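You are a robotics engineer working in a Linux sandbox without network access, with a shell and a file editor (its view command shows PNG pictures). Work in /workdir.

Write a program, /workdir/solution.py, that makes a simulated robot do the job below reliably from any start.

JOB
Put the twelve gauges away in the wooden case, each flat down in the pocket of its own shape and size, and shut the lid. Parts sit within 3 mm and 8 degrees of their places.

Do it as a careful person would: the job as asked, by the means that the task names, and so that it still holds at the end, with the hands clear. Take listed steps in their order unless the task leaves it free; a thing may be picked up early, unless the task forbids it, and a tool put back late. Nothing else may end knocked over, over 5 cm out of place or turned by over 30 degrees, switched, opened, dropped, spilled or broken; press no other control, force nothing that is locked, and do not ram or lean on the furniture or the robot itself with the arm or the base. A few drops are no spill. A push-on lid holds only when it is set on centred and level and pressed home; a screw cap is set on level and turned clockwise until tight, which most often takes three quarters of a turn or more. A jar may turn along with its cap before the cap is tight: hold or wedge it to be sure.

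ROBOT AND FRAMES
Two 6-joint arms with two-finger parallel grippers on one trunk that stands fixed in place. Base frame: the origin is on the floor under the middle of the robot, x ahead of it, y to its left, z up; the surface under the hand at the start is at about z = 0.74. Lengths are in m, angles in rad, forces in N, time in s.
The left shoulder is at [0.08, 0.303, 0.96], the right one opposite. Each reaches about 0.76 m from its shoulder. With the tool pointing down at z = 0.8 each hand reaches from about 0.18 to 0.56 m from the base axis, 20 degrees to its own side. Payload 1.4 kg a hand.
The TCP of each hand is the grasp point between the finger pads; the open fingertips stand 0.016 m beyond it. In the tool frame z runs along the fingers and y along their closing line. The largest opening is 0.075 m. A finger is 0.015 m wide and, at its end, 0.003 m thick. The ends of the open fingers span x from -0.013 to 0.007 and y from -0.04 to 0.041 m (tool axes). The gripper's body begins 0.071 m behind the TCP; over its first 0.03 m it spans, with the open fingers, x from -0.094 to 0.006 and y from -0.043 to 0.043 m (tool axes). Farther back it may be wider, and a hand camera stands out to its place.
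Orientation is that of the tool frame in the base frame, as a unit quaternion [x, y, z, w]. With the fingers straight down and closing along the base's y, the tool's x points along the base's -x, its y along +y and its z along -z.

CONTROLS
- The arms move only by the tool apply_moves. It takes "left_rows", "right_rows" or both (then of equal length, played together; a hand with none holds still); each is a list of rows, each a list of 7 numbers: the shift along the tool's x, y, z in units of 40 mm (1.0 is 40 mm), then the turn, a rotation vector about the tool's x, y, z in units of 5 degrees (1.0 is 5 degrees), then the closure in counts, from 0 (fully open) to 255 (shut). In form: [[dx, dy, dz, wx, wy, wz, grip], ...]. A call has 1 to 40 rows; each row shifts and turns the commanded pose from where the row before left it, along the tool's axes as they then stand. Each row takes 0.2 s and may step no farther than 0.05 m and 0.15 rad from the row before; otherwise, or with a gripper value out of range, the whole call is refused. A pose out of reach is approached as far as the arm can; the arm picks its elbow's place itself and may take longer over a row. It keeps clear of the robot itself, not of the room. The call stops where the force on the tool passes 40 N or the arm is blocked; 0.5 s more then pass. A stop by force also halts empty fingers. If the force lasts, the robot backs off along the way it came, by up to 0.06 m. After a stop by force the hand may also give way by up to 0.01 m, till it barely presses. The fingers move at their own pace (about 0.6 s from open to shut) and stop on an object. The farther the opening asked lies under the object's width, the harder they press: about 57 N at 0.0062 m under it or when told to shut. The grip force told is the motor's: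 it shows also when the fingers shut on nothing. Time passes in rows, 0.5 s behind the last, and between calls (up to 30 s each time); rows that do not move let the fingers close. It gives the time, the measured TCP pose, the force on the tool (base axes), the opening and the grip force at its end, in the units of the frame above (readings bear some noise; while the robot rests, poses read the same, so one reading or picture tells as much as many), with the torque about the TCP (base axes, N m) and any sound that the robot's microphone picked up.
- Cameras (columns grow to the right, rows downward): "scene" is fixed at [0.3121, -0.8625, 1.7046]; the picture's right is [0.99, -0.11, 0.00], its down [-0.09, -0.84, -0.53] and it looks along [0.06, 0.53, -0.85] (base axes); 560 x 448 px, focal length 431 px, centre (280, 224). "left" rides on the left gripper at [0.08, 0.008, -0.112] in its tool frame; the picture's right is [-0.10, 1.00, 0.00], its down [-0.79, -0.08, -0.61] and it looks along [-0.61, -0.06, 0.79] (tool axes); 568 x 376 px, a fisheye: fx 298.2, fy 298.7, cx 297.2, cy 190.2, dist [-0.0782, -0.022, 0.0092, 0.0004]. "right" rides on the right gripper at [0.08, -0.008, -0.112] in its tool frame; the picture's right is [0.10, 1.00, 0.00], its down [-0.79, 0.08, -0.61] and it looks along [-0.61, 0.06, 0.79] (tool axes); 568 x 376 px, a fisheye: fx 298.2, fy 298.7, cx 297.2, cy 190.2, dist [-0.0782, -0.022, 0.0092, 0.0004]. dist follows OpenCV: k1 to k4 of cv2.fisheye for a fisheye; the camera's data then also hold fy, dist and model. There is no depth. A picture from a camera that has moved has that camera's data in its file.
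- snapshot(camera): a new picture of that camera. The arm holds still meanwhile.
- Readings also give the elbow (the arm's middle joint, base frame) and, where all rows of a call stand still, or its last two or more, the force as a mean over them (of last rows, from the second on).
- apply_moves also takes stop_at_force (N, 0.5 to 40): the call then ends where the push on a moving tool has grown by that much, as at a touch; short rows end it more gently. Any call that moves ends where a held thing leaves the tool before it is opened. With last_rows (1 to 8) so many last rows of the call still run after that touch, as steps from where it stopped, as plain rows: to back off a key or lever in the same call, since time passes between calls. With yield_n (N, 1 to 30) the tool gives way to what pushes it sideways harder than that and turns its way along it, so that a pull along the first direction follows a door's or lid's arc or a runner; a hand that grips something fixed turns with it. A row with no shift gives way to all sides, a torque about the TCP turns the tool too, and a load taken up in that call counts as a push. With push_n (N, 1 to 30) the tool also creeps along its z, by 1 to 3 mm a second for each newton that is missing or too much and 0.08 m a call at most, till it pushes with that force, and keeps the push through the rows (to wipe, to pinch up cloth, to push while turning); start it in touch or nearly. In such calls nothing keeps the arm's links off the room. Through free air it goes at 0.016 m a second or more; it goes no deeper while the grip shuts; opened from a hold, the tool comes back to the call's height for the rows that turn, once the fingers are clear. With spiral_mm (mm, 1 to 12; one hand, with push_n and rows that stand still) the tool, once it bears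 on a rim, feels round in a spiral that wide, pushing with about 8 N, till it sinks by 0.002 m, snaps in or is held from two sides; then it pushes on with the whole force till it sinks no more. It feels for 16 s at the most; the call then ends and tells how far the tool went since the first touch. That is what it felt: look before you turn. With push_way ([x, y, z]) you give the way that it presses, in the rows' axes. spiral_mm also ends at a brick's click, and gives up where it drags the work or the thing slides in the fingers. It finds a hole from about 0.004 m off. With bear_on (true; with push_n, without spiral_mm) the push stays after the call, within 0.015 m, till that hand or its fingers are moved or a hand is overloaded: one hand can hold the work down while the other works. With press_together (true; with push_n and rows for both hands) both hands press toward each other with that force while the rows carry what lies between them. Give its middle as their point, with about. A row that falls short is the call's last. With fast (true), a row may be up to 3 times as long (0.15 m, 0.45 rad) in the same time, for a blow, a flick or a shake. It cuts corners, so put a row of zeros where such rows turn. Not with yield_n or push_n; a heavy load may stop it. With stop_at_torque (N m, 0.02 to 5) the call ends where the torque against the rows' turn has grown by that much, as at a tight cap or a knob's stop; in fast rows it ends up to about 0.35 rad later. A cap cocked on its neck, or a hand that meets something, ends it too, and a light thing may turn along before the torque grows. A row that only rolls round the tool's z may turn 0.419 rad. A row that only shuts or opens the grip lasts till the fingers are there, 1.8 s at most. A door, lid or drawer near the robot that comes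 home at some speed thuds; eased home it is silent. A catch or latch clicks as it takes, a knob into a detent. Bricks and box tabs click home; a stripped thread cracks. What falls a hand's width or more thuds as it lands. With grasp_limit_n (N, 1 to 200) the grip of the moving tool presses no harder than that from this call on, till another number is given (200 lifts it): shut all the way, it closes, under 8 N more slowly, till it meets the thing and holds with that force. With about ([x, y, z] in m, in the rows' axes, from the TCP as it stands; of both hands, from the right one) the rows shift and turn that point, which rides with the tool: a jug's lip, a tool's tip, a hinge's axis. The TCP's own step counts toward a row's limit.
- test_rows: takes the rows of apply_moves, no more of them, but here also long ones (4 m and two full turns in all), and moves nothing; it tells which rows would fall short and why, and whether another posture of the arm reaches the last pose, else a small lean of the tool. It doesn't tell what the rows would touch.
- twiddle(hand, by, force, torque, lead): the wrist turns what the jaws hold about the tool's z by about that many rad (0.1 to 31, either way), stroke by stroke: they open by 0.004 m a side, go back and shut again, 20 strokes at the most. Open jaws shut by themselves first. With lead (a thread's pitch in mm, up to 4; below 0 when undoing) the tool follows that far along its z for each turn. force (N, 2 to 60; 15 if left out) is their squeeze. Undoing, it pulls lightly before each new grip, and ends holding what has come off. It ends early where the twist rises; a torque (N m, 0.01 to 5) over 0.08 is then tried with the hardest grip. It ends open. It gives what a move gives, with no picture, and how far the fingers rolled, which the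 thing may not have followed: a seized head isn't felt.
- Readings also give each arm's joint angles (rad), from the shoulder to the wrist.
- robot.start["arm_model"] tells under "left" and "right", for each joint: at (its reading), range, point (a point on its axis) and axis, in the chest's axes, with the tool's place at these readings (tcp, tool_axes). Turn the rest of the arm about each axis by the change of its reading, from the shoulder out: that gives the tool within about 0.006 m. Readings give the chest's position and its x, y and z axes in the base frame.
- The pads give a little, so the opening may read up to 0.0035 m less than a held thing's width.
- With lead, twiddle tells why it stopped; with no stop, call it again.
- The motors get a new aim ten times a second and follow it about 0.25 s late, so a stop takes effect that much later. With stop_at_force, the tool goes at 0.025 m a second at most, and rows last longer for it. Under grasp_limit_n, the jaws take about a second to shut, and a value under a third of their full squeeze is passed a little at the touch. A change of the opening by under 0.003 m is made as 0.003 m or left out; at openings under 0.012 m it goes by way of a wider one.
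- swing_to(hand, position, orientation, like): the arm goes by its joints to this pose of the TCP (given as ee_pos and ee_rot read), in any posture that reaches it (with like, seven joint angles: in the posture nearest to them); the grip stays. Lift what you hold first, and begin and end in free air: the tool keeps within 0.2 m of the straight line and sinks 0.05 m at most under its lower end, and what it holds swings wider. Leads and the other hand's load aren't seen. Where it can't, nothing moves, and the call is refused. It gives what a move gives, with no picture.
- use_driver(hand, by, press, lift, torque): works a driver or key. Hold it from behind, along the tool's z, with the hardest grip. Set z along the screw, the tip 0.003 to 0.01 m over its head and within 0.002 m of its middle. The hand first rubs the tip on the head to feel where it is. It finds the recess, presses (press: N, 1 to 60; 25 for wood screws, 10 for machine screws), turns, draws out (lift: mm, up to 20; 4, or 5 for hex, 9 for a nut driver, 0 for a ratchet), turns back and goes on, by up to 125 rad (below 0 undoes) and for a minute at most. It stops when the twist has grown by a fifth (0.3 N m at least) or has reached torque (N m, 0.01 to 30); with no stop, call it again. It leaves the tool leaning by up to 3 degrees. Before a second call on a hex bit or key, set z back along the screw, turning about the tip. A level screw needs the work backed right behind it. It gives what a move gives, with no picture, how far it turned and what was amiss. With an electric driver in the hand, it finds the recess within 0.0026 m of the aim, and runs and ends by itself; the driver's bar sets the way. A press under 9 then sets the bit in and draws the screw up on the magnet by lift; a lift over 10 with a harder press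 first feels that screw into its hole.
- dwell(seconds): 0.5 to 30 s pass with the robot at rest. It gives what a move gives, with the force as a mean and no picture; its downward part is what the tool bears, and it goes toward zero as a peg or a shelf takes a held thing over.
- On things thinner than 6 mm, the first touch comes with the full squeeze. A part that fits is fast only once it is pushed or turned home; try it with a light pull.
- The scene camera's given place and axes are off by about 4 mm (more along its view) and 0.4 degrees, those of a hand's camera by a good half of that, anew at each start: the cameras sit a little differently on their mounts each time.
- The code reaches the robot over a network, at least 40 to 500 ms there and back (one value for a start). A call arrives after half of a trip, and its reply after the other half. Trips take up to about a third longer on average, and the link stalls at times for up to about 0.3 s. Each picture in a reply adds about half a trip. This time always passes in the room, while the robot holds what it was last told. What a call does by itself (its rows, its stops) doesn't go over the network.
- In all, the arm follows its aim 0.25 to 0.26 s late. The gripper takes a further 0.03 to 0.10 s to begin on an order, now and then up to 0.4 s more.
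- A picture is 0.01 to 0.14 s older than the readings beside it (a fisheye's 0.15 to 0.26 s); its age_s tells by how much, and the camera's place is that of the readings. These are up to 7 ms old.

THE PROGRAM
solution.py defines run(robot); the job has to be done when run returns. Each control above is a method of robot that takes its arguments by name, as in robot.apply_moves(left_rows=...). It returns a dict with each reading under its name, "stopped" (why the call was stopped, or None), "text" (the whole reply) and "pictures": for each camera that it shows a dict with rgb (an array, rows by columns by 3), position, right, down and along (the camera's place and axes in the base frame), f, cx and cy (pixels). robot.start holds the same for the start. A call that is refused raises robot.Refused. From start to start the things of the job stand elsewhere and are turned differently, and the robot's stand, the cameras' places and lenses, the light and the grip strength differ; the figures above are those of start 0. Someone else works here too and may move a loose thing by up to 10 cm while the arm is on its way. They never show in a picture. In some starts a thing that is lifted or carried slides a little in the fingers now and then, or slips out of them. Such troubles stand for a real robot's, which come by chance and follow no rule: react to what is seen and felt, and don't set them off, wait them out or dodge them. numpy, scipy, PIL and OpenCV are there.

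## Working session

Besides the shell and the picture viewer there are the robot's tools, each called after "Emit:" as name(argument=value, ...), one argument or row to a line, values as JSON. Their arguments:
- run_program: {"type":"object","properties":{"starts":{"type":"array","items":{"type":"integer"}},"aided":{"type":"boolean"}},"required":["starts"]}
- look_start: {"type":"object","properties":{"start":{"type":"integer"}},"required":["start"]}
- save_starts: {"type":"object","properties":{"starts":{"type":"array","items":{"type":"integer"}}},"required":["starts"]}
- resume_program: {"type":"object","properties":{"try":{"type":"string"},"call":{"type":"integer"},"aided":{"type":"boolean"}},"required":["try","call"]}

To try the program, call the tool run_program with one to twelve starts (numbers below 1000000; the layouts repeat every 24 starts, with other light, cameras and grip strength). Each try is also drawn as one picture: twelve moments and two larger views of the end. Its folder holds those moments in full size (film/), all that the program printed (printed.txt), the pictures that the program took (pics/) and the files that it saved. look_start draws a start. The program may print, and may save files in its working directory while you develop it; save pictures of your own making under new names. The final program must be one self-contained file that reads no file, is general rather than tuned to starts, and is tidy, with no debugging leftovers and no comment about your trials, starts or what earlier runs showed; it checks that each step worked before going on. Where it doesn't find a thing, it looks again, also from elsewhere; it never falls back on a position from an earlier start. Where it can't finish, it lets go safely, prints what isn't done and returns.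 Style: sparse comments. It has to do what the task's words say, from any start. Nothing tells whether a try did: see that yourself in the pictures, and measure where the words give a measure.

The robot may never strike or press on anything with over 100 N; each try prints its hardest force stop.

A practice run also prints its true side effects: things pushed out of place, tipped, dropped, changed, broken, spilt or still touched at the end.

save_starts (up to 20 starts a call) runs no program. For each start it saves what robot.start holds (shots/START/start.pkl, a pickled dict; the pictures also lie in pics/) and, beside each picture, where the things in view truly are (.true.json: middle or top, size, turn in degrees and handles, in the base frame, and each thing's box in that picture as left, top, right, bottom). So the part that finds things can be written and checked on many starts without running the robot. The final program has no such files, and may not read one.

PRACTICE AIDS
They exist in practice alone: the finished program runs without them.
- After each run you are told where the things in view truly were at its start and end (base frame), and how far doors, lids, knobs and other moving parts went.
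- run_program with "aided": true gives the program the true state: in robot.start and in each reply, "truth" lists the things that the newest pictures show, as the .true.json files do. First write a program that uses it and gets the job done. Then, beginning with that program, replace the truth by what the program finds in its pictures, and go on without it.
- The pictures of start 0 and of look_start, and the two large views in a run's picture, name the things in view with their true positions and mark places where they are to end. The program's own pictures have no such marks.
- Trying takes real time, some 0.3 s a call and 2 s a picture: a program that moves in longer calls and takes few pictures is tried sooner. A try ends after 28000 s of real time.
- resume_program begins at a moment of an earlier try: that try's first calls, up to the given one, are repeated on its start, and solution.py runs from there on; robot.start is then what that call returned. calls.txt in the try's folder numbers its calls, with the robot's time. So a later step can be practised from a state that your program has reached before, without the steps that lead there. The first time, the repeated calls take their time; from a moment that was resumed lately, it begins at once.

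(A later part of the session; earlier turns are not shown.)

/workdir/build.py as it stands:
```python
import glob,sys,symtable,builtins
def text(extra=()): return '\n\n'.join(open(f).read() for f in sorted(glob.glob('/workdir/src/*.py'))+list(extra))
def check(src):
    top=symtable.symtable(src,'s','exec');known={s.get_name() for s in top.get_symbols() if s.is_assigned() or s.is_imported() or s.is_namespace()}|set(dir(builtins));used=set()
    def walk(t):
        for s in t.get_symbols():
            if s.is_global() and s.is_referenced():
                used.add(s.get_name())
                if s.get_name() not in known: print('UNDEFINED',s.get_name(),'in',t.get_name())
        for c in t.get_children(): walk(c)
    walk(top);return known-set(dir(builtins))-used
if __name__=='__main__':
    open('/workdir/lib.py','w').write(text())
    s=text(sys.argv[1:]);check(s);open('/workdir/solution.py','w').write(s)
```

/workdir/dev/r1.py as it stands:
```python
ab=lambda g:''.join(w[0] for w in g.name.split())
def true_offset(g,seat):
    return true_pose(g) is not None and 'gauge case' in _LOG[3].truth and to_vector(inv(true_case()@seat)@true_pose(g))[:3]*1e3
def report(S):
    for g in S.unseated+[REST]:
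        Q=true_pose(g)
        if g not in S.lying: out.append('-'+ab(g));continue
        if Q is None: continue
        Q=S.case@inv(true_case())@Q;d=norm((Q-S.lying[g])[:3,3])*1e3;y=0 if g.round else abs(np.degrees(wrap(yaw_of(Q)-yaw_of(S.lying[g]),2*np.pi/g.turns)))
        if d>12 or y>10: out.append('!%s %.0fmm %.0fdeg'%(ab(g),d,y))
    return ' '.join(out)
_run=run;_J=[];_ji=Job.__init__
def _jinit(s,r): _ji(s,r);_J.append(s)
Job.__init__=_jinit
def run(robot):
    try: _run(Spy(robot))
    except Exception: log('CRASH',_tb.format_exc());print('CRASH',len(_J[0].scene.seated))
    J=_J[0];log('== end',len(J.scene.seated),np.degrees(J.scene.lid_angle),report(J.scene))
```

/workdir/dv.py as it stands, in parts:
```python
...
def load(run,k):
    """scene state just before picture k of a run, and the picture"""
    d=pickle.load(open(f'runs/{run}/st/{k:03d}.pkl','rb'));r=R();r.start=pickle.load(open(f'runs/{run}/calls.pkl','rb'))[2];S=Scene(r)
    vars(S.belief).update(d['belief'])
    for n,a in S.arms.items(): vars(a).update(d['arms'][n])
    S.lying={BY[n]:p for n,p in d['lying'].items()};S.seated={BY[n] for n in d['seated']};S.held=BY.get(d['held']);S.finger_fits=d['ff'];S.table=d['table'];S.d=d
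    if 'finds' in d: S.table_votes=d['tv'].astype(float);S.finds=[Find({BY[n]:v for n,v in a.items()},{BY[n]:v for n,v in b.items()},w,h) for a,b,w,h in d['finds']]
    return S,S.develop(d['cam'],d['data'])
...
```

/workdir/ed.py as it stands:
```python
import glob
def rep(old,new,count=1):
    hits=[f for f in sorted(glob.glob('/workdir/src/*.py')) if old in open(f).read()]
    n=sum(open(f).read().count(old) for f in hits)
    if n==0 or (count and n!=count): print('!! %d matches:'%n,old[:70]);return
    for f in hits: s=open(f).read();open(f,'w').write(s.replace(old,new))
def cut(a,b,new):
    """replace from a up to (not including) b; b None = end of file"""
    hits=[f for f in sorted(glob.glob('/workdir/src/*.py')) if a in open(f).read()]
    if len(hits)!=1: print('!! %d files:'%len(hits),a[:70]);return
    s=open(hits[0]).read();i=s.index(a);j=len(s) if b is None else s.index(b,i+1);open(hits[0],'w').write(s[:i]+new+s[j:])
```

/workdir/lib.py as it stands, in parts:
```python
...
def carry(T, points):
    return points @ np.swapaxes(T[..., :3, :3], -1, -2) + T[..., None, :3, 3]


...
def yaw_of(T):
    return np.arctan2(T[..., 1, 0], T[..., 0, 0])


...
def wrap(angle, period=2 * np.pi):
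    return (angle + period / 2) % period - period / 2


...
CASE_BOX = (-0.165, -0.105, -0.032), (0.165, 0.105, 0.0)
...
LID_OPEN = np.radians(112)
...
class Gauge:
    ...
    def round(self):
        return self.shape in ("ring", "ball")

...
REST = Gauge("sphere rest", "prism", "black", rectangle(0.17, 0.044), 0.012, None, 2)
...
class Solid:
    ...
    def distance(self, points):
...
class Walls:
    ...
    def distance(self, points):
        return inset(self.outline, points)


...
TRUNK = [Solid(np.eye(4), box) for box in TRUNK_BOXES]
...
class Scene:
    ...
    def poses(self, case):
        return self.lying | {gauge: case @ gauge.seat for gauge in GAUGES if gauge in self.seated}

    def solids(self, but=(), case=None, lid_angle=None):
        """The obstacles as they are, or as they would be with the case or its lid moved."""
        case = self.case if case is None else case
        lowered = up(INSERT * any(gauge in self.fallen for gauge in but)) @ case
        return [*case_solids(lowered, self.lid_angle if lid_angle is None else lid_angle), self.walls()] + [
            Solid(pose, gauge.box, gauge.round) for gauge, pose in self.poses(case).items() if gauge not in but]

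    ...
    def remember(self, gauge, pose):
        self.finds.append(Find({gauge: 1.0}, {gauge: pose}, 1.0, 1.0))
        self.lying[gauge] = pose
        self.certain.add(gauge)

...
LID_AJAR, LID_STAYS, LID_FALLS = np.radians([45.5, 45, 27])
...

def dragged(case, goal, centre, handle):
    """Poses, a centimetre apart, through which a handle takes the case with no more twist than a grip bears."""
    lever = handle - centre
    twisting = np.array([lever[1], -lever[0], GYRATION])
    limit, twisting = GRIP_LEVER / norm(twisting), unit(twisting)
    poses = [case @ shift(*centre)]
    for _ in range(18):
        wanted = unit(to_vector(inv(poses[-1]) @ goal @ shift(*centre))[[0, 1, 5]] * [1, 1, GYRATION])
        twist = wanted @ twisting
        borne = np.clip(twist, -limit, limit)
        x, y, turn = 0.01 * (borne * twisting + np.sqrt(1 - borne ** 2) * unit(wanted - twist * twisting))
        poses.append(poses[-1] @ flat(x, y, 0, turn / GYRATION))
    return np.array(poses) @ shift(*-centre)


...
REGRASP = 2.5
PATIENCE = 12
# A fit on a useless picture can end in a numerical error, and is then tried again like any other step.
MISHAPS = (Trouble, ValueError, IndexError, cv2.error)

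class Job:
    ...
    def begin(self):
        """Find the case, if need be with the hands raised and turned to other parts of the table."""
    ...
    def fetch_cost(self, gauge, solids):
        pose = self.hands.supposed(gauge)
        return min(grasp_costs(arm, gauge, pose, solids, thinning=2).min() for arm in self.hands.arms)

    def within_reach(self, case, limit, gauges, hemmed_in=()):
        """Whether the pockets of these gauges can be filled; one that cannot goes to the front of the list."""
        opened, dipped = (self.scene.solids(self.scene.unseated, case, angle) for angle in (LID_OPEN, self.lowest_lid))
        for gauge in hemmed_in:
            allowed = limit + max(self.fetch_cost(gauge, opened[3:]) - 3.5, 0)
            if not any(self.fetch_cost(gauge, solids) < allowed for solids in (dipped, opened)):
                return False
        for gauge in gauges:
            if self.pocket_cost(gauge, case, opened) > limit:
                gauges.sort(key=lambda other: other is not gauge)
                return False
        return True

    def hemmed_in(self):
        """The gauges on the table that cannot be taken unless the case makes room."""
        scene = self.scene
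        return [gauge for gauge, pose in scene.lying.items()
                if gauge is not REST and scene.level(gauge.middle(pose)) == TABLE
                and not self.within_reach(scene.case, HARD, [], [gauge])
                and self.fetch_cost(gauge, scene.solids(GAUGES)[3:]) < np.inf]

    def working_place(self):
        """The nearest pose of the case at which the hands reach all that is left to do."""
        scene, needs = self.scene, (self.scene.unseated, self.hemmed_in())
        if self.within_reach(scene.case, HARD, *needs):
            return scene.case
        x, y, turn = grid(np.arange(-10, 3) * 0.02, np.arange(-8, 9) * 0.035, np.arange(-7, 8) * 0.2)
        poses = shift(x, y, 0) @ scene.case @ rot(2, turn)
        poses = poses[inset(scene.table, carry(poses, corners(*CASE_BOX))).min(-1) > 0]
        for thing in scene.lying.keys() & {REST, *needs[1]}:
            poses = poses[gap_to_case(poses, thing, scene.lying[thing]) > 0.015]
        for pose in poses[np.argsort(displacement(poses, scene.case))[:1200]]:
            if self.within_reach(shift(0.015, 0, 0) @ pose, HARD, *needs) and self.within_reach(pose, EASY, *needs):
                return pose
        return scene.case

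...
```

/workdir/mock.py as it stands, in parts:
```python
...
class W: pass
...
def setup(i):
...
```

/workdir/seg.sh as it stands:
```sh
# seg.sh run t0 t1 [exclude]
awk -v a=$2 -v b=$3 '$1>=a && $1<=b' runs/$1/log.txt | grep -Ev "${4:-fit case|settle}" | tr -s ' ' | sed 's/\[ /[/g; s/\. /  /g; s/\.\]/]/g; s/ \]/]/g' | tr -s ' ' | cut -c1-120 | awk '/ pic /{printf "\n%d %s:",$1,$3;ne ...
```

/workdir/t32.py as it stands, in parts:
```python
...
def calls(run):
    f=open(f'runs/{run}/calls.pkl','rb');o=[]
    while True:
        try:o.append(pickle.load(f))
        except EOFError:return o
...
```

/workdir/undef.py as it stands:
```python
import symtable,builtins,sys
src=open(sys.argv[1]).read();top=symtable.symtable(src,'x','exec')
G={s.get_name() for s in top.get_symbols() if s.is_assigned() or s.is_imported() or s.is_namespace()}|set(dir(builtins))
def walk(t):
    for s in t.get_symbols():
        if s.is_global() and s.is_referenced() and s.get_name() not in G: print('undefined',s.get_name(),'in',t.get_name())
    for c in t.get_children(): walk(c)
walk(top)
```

```bash
cd /workdir && ./seg.sh 028_start254 215 262 'settle|fit case' | cut -c1-150; ls runs/028_start254/film; grep -a -n "fit lid\|short" runs/028_start254/log.txt | head -14; cat > t91.py <<'E'
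import pickle,sys
f=open(f'runs/{sys.argv[1]}/calls.pkl','rb');n=-1
while True:
    try: k,kw,r=pickle.load(f)
    except EOFError: break
    n+=1
    if float(sys.argv[2])<r.get('t',0)<float(sys.argv[3]):
        for t in r.get('truth') or []:
            if 'lid' in t['name'] and k=='snapshot': print(n,k,r['t'],{a:b for a,b in t.items() if a not in('box','size','name')})
E
python3 t91.py 028_start254 100 300 | cut -c1-200
```

```text
 == angle gauge right tilt 40 cost 13.7 [220 20] cpu 62 mem 206/2475 extra 1 ends [34.7 13.2]
236 24: fit gauge 32/34 [1.4 -2.7 -0.8 -0.3 0.2 -45 ]
244 25: fit gauge 30/34 [-0.2 0.5 -0.3 1 1.7 7.1] miss [0.4 3.7 0.6 -17.5 1.8 -8 ] TEXT heard: thud
251 26: fit gauge 33/34 [0.7 -0.5 0.1 -0 1 -5.2] miss [-2 -2.3 -1.1 14.2 -2.5 -1 ] grip -0.30000000000000165 ends [19.4 22 ]
00_0s.png
01_39s.png
02_111s.png
03_151s.png
04_235s.png
05_364s.png
06_507s.png
07_791s.png
08_931s.png
09_1090s.png
10_1350s.png
11_1471s.png
9:   1.9      fit lid 207/248 [ 0.1  0.   0.2  3.7  0.6 -0.8]
49:  87.3      fit lid 63/85 [-1.1  2.4 -0.7 -7.7  1.2  3.1]
53:  93.7      fit lid 59/80 [-0.1  0.3 -0.1 -0.8  0.4  1.1]
56: 107.3   short 0.05127820937036718 0.0392
58: 108.5   short 0.05127820937036718 0.0392
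61: 113.3      fit lid 103/150 [-0.   0.1  0.1  7.2 -0.6  0.4]
65: 115.5      fit lid 48/83 [-0.   0.2 -0.2 -2.1  0.3  0.1]
162: 308.0      fit lid 85/99 [ -0.3   0.4  -0.2 787.8   1.    0.8]
169: 326.6      fit lid 100/100 [ 0.7 -1.3 -4.2 -8.2 -4.4  1.2]
177: 357.0   short 0.6615456815555152 0.0498
179: 358.2   short 0.6615456815555152 0.0498
182: 363.8      fit lid 98/130 [  0.   -0.1  -0.1 -18.9   0.2   0.1]
185: 366.1      fit lid 69/121 [ 3.4 -0.6  0.9  8.5  5.5 -5.7]
192: 378.2      fit lid 59/85 [-0.4  1.3 -0.3  3.4  1.1  1.2]
```

View /workdir/runs/028_start254/film.png

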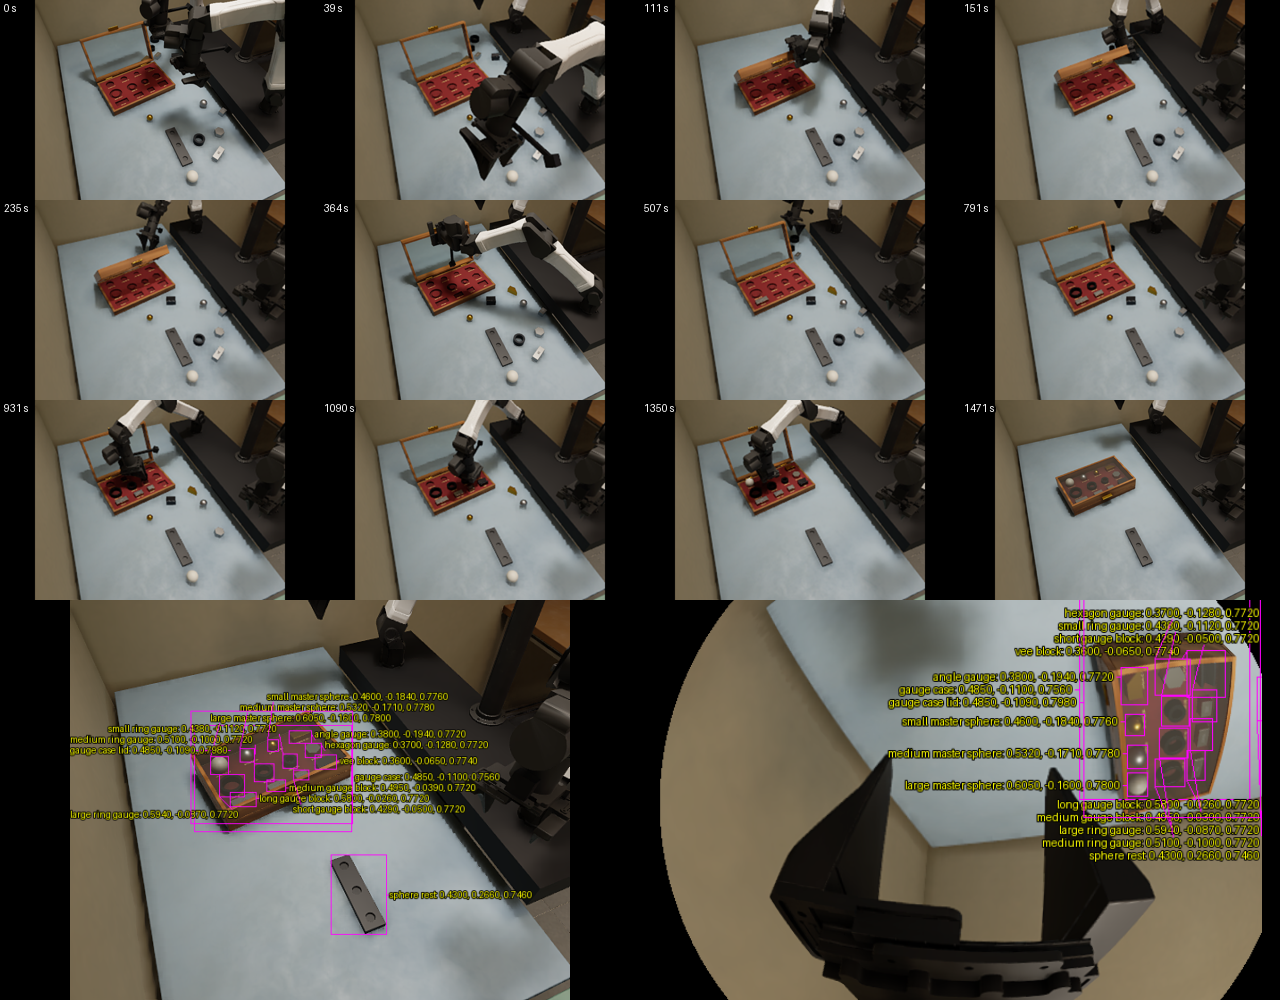

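```bash
cd /workdir && cat > t91.py <<'E'
import pickle,sys
f=open(f'runs/{sys.argv[1]}/calls.pkl','rb');n=-1;last=None;out=[]
while True:
    try: k,kw,r=pickle.load(f)
    except EOFError: break
    n+=1
    for t in r.get('truth') or []:
        if 'lid' in t['name']:
            if n==0 and len(sys.argv)>4: print(t)
            v=[b for a,b in t.items() if a in('at','value','angle','turned','joint','state')] or t['centre']
            if v!=last and float(sys.argv[2])<r.get('t',tt if n else 0)<float(sys.argv[3]): out.append('%.0f:%s'%(r.get('t',tt),v))
            last=v
    tt=r.get('t',tt if n else 0)
print(sys.argv[1],' '.join(out))
E
python3 t91.py 028_start254 60 330 v | cut -c1-1500; for n in 242 243 251 253 256; do python3 t91.py 028_start$n 30 420 | cut -c1-600; done
```

```text
{'name': 'gauge case lid', 'centre': [0.512, -0.279, 0.863], 'handles': [[0.517, -0.31, 0.972]], 'moves': 'turns', 'axis': [0.99, 0.16, 0.0], 'pivot': [0.502, -0.216, 0.772], 'now': 112.0, 'shut_open': [0.0, 112.0]}
028_start254 105:[0.493, -0.161, 0.868] 106:[0.493, -0.158, 0.867] 243:[0.493, -0.158, 0.866] 250:[0.485, -0.109, 0.798]
028_start242 97:[0.583, -0.126, 0.868] 98:[0.582, -0.124, 0.867] 320:[0.6, -0.244, 0.863] 353:[0.603, -0.25, 0.863] 355:[0.602, -0.252, 0.863] 357:[0.6, -0.253, 0.863] 359:[0.596, -0.254, 0.863] 362:[0.592, -0.255, 0.863] 364:[0.587, -0.257, 0.863] 395:[0.587, -0.258, 0.863]
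028_start243 103:[0.431, -0.048, 0.879] 107:[0.403, -0.048, 0.868] 321:[0.49, -0.047, 0.878] 325:[0.522, -0.046, 0.863] 329:[0.523, -0.046, 0.863]
028_start251 54:[0.55, -0.082, 0.863] 63:[0.458, -0.093, 0.879] 67:[0.431, -0.096, 0.867] 104:[0.43, -0.096, 0.867] 164:[0.429, -0.096, 0.866] 173:[0.525, -0.085, 0.876] 177:[0.55, -0.082, 0.863] 181:[0.551, -0.081, 0.863]
028_start253 112:[0.496, 0.015, 0.876] 114:[0.48, 0.015, 0.869] 118:[0.478, 0.015, 0.867] 179:[0.477, 0.015, 0.867] 190:[0.585, 0.018, 0.871] 193:[0.596, 0.018, 0.864] 198:[0.598, 0.018, 0.863] 246:[0.588, 0.012, 0.863] 248:[0.58, 0.007, 0.863] 289:[0.579, 0.007, 0.863] 297:[0.489, 0.015, 0.879] 302:[0.46, 0.018, 0.867] 396:[0.574, 0.007, 0.867] 398:[0.578, 0.007, 0.864] 400:[0.579, 0.007, 0.864] 403:[0.58, 0.007, 0.863]
028_start256 120:[0.527, -0.15, 0.873] 122:[0.52, -0.15, 0.87] 126:[0.515, -0.15, 0.867] 220:[0.635, -0.154, 0.863] 222:[0.636, -0.154, 0.863]
```

```bash
cd /workdir && python3 dv.py 028_start254 24 25 26 27 >/dev/null 2>&1; ls -la v/m.png
```

```text
-rw-r--r-- 1 agent agent 1191094 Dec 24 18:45 v/m.png
```

View /workdir/v/m.png

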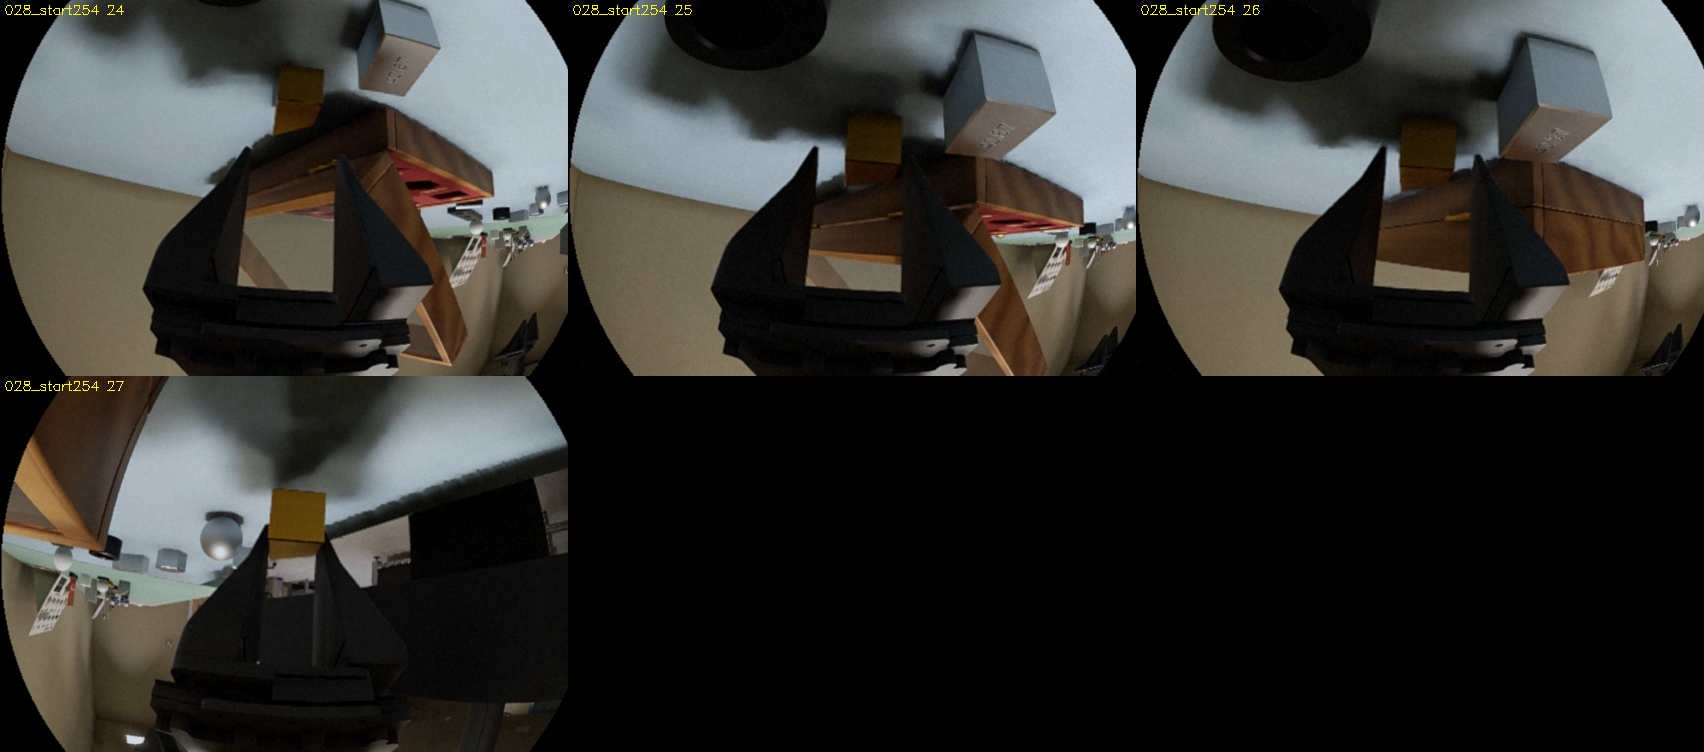

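```bash
cd /workdir && sed -i "s/in('at',/in('now',/" t91.py; for n in 254 242 243 251 253 256 241 246 260 262 263; do python3 t91.py 028_start$n 30 2000 | tr -d '[]' | tr ' ' '\n' | awk -F: 'NF==1||($2<56&&$2>1)' | tr '\n' ' '; echo; done; for r in 023_start119 022_start119 025_start167 025_start145; do python3 t91.py $r 30 3000 | tr -d '[]' | tr ' ' '\n' | awk -F: 'NF==1||($2<56&&$2>1)' | tr '\n' ' '; echo; done; grep -n "def lid_hulls" -A12 src/d_vision*.py | head -40
```

```text
028_start254 105:46.8 106:45.1 111:45.0 243:44.8 1407:47.1 1408:45.6 1447:22.5 
028_start242 97:46.4 98:45.5 1360:46.2 1361:45.7 1366:45.6 1397:22.9 
028_start243 107:46.2 108:46.1 312:46.2 1259:46.6 1260:46.5 1262:45.0 1296:20.2 
028_start251 67:45.7 100:45.6 104:45.5 109:45.3 164:44.6 934:45.9 936:45.8 972:20.4 
028_start253 114:47.3 115:47.2 118:46.0 120:45.9 179:45.8 302:45.8 303:45.7 305:45.6 1219:45.2 1255:20.2 1262:1.7 1263:1.2 
028_start256 120:52.6 122:48.5 126:45.5 1062:21.6 
028_start241 57:46.2 59:46.1 935:20.2 
028_start246 65:45.8 153:45.0 996:45.7 1025:45.6 1029:45.5 1032:21.2 
028_start260 62:54.1 64:47.3 65:47.2 150:47.1 151:47.2 1001:46.5 1002:46.4 1043:19.0 
028_start262 298:45.6 300:45.5 377:45.3 616:45.8 618:45.7 1578:46.5 1614:18.4 
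028_start263 113:54.1 115:47.4 116:47.3 118:47.2 201:47.1 1341:53.8 1343:46.6 1344:46.5 1346:46.4 1381:18.6 
023_start119 56:21.1 212:47.8 213:47.7 218:44.1 219:44.0 221:44.2 248:44.1 254:19.9 1512:45.6 1513:45.5 1515:44.2 1517:44.1 1549:19.9 
022_start119 61:20.9 965:45.7 968:44.1 970:44.0 1005:20.0 1127:45.4 1130:43.9 1160:43.8 1164:20.2 
025_start167 103:52.8 105:40.7 106:40.5 108:39.7 1006:54.6 1007:47.2 1009:47.1 1040:19.0 
025_start145 97:20.4 204:52.5 1071:20.7 
src/d_vision.py:229:def lid_hulls():
src/d_vision.py-230-    outline = raised(rectangle(0.321, 0.201) - [0, 0.107], 0.02)
src/d_vision.py-231-    rails = pieces(outline, np.roll(outline, -1, 0), 0.055)
src/d_vision.py-232-    halves = np.abs(rails[:, 3:6]) * 1.2 + [0.0045, 0.0045, 0.02]
src/d_vision.py-233-    return [corners(at - half, at + half) for at, half in zip(rails[:, :3], halves)] + [corners(*TAB_BOX)]
src/d_vision.py-234-
src/d_vision.py-235-
src/d_vision.py-236-# ---------------------------------------------------------------- fitting
src/d_vision.py-237-
src/d_vision.py-238-def edge_frames(picture, T, edges):
src/d_vision.py-239-    """Pixels, normals and half spans of pieces, and how each moves along its normal with the pose."""
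src/d_vision.py-240-    points = edges[:, :3]
src/d_vision.py-241-    pixels = picture.project(carry(T, points + 1e-5 * np.eye(4, 3)[:, None]))
```

```bash
cd /workdir && grep -a "drag\|moved\|== slide\|TEXT" runs/028_start262/log.txt | cut -c1-200 | head -24; cat > t92.py <<'E'
import pickle,sys,numpy as np
np.set_printoptions(precision=3,suppress=True,linewidth=200)
f=open(f'runs/{sys.argv[1]}/calls.pkl','rb')
while True:
    try: k,kw,r=pickle.load(f)
    except EOFError: break
    if "robot's body" in r.get('text',''):
        h='left' if 'left_rows' in kw else 'right'
        print(r['t'],h,np.array(r[h+'_ee_pos']),np.array([v for a,v in r.items() if a.startswith(h) and 'joint' in a][0]))
E
python3 t92.py 028_start262 | awk 'NR%3==1'; sed -n '/def exerted/,/^$/p' src/c_belief.py; grep -n "JOINT_LOW\s*=\|JOINT_HIGH\s*=\|JOINT_STOPS\s*=" -A1 src/b_kinematics.py
```

```text
 151.9 == slide right [-22.  -93.   -2.8] 6 10 expect [   0.7 -100.     0. ] goal [   0.7 -100.     0. ]
 170.6   drag 0 [-8.8  0.   0. ] [-9.5  1.  -0.2] [ 22.5 -12.6 -11. ] 0.0245
 173.0   drag 1 [-10.9   0.2   0. ] [-7.1  1.  -0.3] [ 17.5  -7.1 -13.4] 0.0245
 175.2   drag 2 [-12.5   0.4   0. ] [-3.8  1.  -0.5] [ 11.4  -2.  -19.6] 0.0245
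 177.1   drag 3 [-13.3   0.7   0. ] [-4.5  1.3 -0.5] [  9.8  -2.5 -21.2] 0.0245
 179.3   drag 4 [-14.3   1.    0. ] [-4.4  1.9 -0.6] [  7.7  -2.2 -27.2] 0.0245
 181.5   drag 5 [-15.2   1.4   0. ] [-14.5   1.8  -0.6] [  9.3  -2.  -27.7] 0.0245
 182.3 TEXT right hand out of reach, approached as far as the arm can: row 1 (row 1: the arm would meet the robot's body; short by 0.007 m and 0.052 rad)
 183.2   drag 6 [-17.9   1.7   0. ] [-28.8  -1.4  -0.6] [ 25.3 -14.1 -29.3] 0.0245
 184.3 TEXT right hand out of reach, approached as far as the arm can: row 3 (row 3: the arm would meet the robot's body; short by 0.007 m and 0.035 rad)
 185.2   drag 6 [-20.5   1.6   0. ] [-30.3  -2.1  -1.1] [ 33.1 -18.3 -29.5] 0.0245
 186.5 TEXT right hand out of reach, approached as far as the arm can: row 4 (row 4: the arm would meet the robot's body; short by 0.027 m and 0.105 rad)
 187.4   drag 6 [-23.1   1.4   0. ] [-31.4  -2.9  -1.2] [ 38.3 -20.2 -32.4] 0.0245
 188.6 TEXT right hand out of reach, approached as far as the arm can: row 3 (row 3: the arm would meet the robot's body; short by 0.006 m and 0.017 rad)
 189.4   drag 6 [-25.8   1.1   0. ] [-32.5  -3.3  -1.3] [ 44.9 -23.7 -33.9] 0.0245
 194.8   moved [ -1.  -47.3  15.3]
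 194.8 == slide right [-22.  -93.   -3.5] 0 5 expect [  0.9 -49.9 -14.4] goal [  0.9 -52.6 -15.2]
 207.4   drag 0 [-8.8  0.   0. ] [-7.9  1.1 -0.1] [ 15.5  -5.7 -12.7] 0.0245
 209.6   drag 1 [-10.5   0.3   0. ] [-6.8  1.2 -0.4] [ 16.7  -5.1 -16.4] 0.0245
 210.8 TEXT right hand out of reach, approached as far as the arm can: row 3 (row 3: the arm would meet the robot's body; short by 0.004 m and 0.017 rad)
 211.7   drag 2 [-12.    0.5   0. ] [-17.2  -0.4  -0.1] [ 26.4 -15.4 -22.5] 0.0245
 212.9 TEXT right hand out of reach, approached as far as the arm can: row 3 (row 3: the arm would meet the robot's body; short by 0.014 m and 0.052 rad)
 213.7   drag 3 [-14.7   0.5   0. ] [-28.3  -1.    0. ] [ 31.4 -17.2 -26.5] 0.0245
 214.9 TEXT right hand out of reach, approached as far as the arm can: row 3 (row 3: the arm would meet the robot's body; short by 0.03 m and 0.122 rad)
182.3 right [ 0.27  -0.103  0.777] [ 0.768  0.436  0.     2.159  0.513  1.407 -0.801]
188.6 right [ 0.27  -0.104  0.777] [ 0.768  0.435  0.     2.162  0.51   1.41  -0.803]
214.9 right [ 0.254 -0.104  0.776] [ 0.848  0.464  0.     2.135  0.578  1.491 -0.735]
238.5 right [ 0.252 -0.104  0.776] [ 0.812  0.386  0.     2.243  0.457  1.417 -0.768]
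417.4 left [ 0.252 -0.097  0.782] [ 1.171  1.108  0.     0.944  1.173  1.606 -0.386]
423.1 left [ 0.253 -0.097  0.782] [ 1.169  1.108  0.     0.946  1.171  1.606 -0.387]
464.1 left [ 0.252 -0.098  0.783] [ 1.169  1.1    0.     0.955  1.161  1.602 -0.387]
513.1 right [ 0.248 -0.105  0.779] [ 0.901  0.511  0.     2.073  0.665  1.56  -0.689]
536.2 right [ 0.246 -0.105  0.778] [ 0.909  0.515  0.     2.073  0.667  1.564 -0.684]
542.0 right [ 0.246 -0.105  0.778] [ 0.908  0.515  0.     2.073  0.667  1.566 -0.686]
565.9 right [ 0.244 -0.169  0.775] [ 0.764  0.38   0.     2.307  0.56   1.576 -0.813]
    def exerted(self, hand, q):
        """Joint torques that go into the force which the tool is meant to exert."""
        return leverage(q) @ self.force[hand]

7:JOINT_LOW = np.array([-1.7, -0.8, 0.52, -1.47, -1.42, -1.99])
8:JOINT_HIGH = np.array([1.7, 1.95, 2.75, 1.47, 1.42, 1.99])
9-JOINT_SLACK = np.array([0.2, 0.05, 0.08, 0.035, 0.07, 0.035])
10:JOINT_STOPS = np.array([[-2.0, -1.2, 0.26, -1.53, -1.53, -2.053], [2.0, 2.05, 2.9, 1.53, 1.53, 2.053]])
11-PARKED = {side: np.array([0.35 * side, -0.35, 1.95, 1.25, 0.0, 0.0]) for side in SIDES.values()}
```

```bash
cd /workdir && python3 - <<'E'
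from ed import *
rep("""        for gauge in hemmed_in:
            allowed""","""        dipped[1].box += LID_BERTH * np.c_[[-1, 1]] * (self.lowest_lid > 0)
        for gauge in hemmed_in:
            allowed""")
rep("PATIENCE = 12\n","PATIENCE = 12\nLID_BERTH = 0.004\n")
rep("""        for thing in scene.lying.keys() & {REST, *needs[1]}:""","""        poses = poses[room_to_pull(poses) > min(room_to_pull(scene.case) - 0.005, 0)]
        for thing in scene.lying.keys() & {REST, *needs[1]}:""")
rep("""def dragged(""",'''def room_to_pull(cases):
    """How much nearer the case can be drawn: a pull is commanded well ahead, and that must clear the robot's body."""
    return TRUNK[0].distance(carry(cases, np.array([[0, CASE_BOX[0][1], 0]])))[..., 0] - 0.092


def dragged(''')
E
cat > t93.py <<'E'
from mock import *
import mock
def one(a):
    i,b=a
    mock.LID_BERTH=b
    J=setup(i);J.begin();S=J.scene
    for g in list(W.true): S.remember(g,W.true.pop(g))
    t=time.process_time();H=J.hemmed_in();P=J.working_place()
    c=[min(J.fetch_cost(g,S.solids(S.unseated,P,a)) for a in (LID_AJAR,LID_OPEN)) for g in H]
    return '%2d berth %.0f'%(i,b*1e3)+' %s'%[g.name for g in H]+' move %s turn %.0f'%(((P-S.case)[:2,3]*1e3).round(),np.degrees(wrap(yaw_of(P)-yaw_of(S.case))))+' costs %s room %.0f cpu %.0f'%(['%.1f'%x for x in c],room_to_pull(P)*1e3,time.process_time()-t)
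if __name__=='__main__':
    import multiprocessing as mp
    with mp.get_context('fork').Pool(2,maxtasksperchild=1) as P:
        for l in P.imap(one,[(int(i),b) for i in sys.argv[2:] for b in eval(sys.argv[1])]): print(l,flush=True)
E
timeout 570 python3 t93.py "0,0.004" 3 11 13 14 16 22 23 27 35 37 38
```

```text
 3 berth 0 ['medium master sphere'] move [0 0] turn 11 costs ['0.9'] room -9 cpu 12
 3 berth 4 ['medium master sphere'] move [0 -35] turn 0 costs ['1.3'] room -12 cpu 15
11 berth 0 ['small ring gauge'] move [0. 0.] turn -11 costs ['1.9'] room 17 cpu 7
11 berth 4 ['small ring gauge'] move [0. 0.] turn -23 costs ['1.9'] room 21 cpu 8
13 berth 0 ['medium gauge block'] move [0. 0.] turn 11 costs ['3.3'] room 65 cpu 7
13 berth 4 ['medium gauge block'] move [0. 0.] turn 11 costs ['3.3'] room 65 cpu 7
14 berth 0 [] move [0. 0.] turn 0 costs [] room 209 cpu 6
14 berth 4 ['angle gauge'] move [20.  0.] turn 0 costs ['3.0'] room 229 cpu 8
16 berth 0 [] move [0. 0.] turn 0 costs [] room 101 cpu 6
16 berth 4 ['large ring gauge'] move [-20.   0.] turn 11 costs ['2.6'] room 82 cpu 7
22 berth 0 ['short gauge block', 'medium gauge block'] move [-40. -35.] turn -34 costs ['3.4', '1.0'] room 33 cpu 13
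22 berth 4 ['short gauge block', 'medium gauge block'] move [-40. -35.] turn -34 costs ['3.4', '1.0'] room 33 cpu 12
23 berth 0 ['medium gauge block'] move [-20.   0.] turn -11 costs ['4.3'] room 72 cpu 6
23 berth 4 ['medium gauge block'] move [-40.   0.] turn -11 costs ['4.3'] room 52 cpu 6
27 berth 0 [] move [0. 0.] turn 0 costs [] room -12 cpu 5
27 berth 4 ['angle gauge', 'medium master sphere'] move [  0. -35.] turn -11 costs ['0.7', '0.6'] room -10 cpu 12
35 berth 0 [] move [0. 0.] turn 0 costs [] room 18 cpu 5
35 berth 4 [] move [0. 0.] turn 0 costs [] room 18 cpu 5
37 berth 0 ['medium gauge block'] move [0. 0.] turn 11 costs ['3.3'] room 65 cpu 7
37 berth 4 ['medium gauge block'] move [0. 0.] turn 11 costs ['3.3'] room 65 cpu 7
38 berth 0 [] move [0. 0.] turn 0 costs [] room 209 cpu 6
38 berth 4 [] move [0. 0.] turn 0 costs [] room 209 cpu 6
```

```bash
cd /workdir; grep -n "LID_BERTH\|room_to_pull" src/*.py; timeout 570 python3 mock.py 22 3 11 14 16 23 27 19; for i in 03 11 14 16 19 22 23 27; do echo "$i $(grep -a '== lid\|== slide' runs/mock_$i/log.txt | sed 's/.*== lid//; s/.*== slide.*/S/' | sed 's/\].*/]/; s/\.[0-9]*//g; s/  */ /g' | tr '\n' '|')"; done
```

```text
src/h_case.py:141:def room_to_pull(cases):
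src/i_job.py:6:LID_BERTH = 0.004
src/i_job.py:56:        dipped[1].box += LID_BERTH * np.c_[[-1, 1]] * (self.lowest_lid > 0)
src/i_job.py:83:        poses = poses[room_to_pull(poses) > min(room_to_pull(scene.case) - 0.005, 0)]
22 seated 12 lid 0 off 5 t 1048 pics 115 cpu 108 moves 18 lid 4 slide 2 troubles 0 
Trying again: the case has to make more room
 3 seated 12 lid 0 off 1 t 1104 pics 124 cpu 160 moves 17 lid 6 slide 2 troubles 1 
11 seated 12 lid 0 off 37 t 758 pics 86 cpu 72 moves 13 lid 4 slide 1 troubles 0 
14 seated 12 lid 0 off 22 t 1158 pics 133 cpu 122 moves 19 lid 6 slide 1 troubles 1 
16 seated 12 lid 0 off 34 t 673 pics 79 cpu 53 moves 13 lid 2 slide 1 troubles 0 
Trying again: the case has to make more room
23 seated 12 lid 0 off 1 t 814 pics 91 cpu 66 moves 14 lid 3 slide 2 troubles 0 
Trying again: the case has not come any nearer to its goal
Trying again: the case has to make more room
27 seated 12 lid 0 off 24 t 1195 pics 129 cpu 158 moves 16 lid 8 slide 3 troubles 1 
19 seated 12 lid 0 off 15 t 1177 pics 128 cpu 129 moves 17 lid 4 slide 8 troubles 1 
03  right [112 46]| right [46 112]|S| left [112 46]| left [46 112]|S| right [112 46]| right [46 0]|
11 S| right [112 45]| right [ 45 112 ]| right [111 45]| right [45 0 ]|
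14  right [112 45]| right [ 45 112 ]|S| right [111 45 ]| right [ 46 112 ]| right [111 45]| left [46 0 ]|
16 S| left [112 45]| left [46 0 ]|
19  right [112 45]| right [ 45 112 ]|S|S|S|S|S|S|S|S| right [111 45]| right [45 0 ]|
22 S| right [112 46]| right [46 112]|S| left [112 46]| right [47 0]|
23 S| left [112 45]| left [ 45 112 ]|S| right [111 0 ]|
27  right [112 45]| right [ 45 112 ]|S| left [111 45 ]| left [ 45 112 ]|S|S| left [111 45 ]| left [ 46 112 ]| left [111 45]| left [46 0 ]|
```

```bash
cd /workdir && python3 build.py dev/hook.py dev/r1.py && python3 undef.py solution.py; rm -rf src_ctx12b; cp -r src src_ctx12b; echo built
```

```text
built
```

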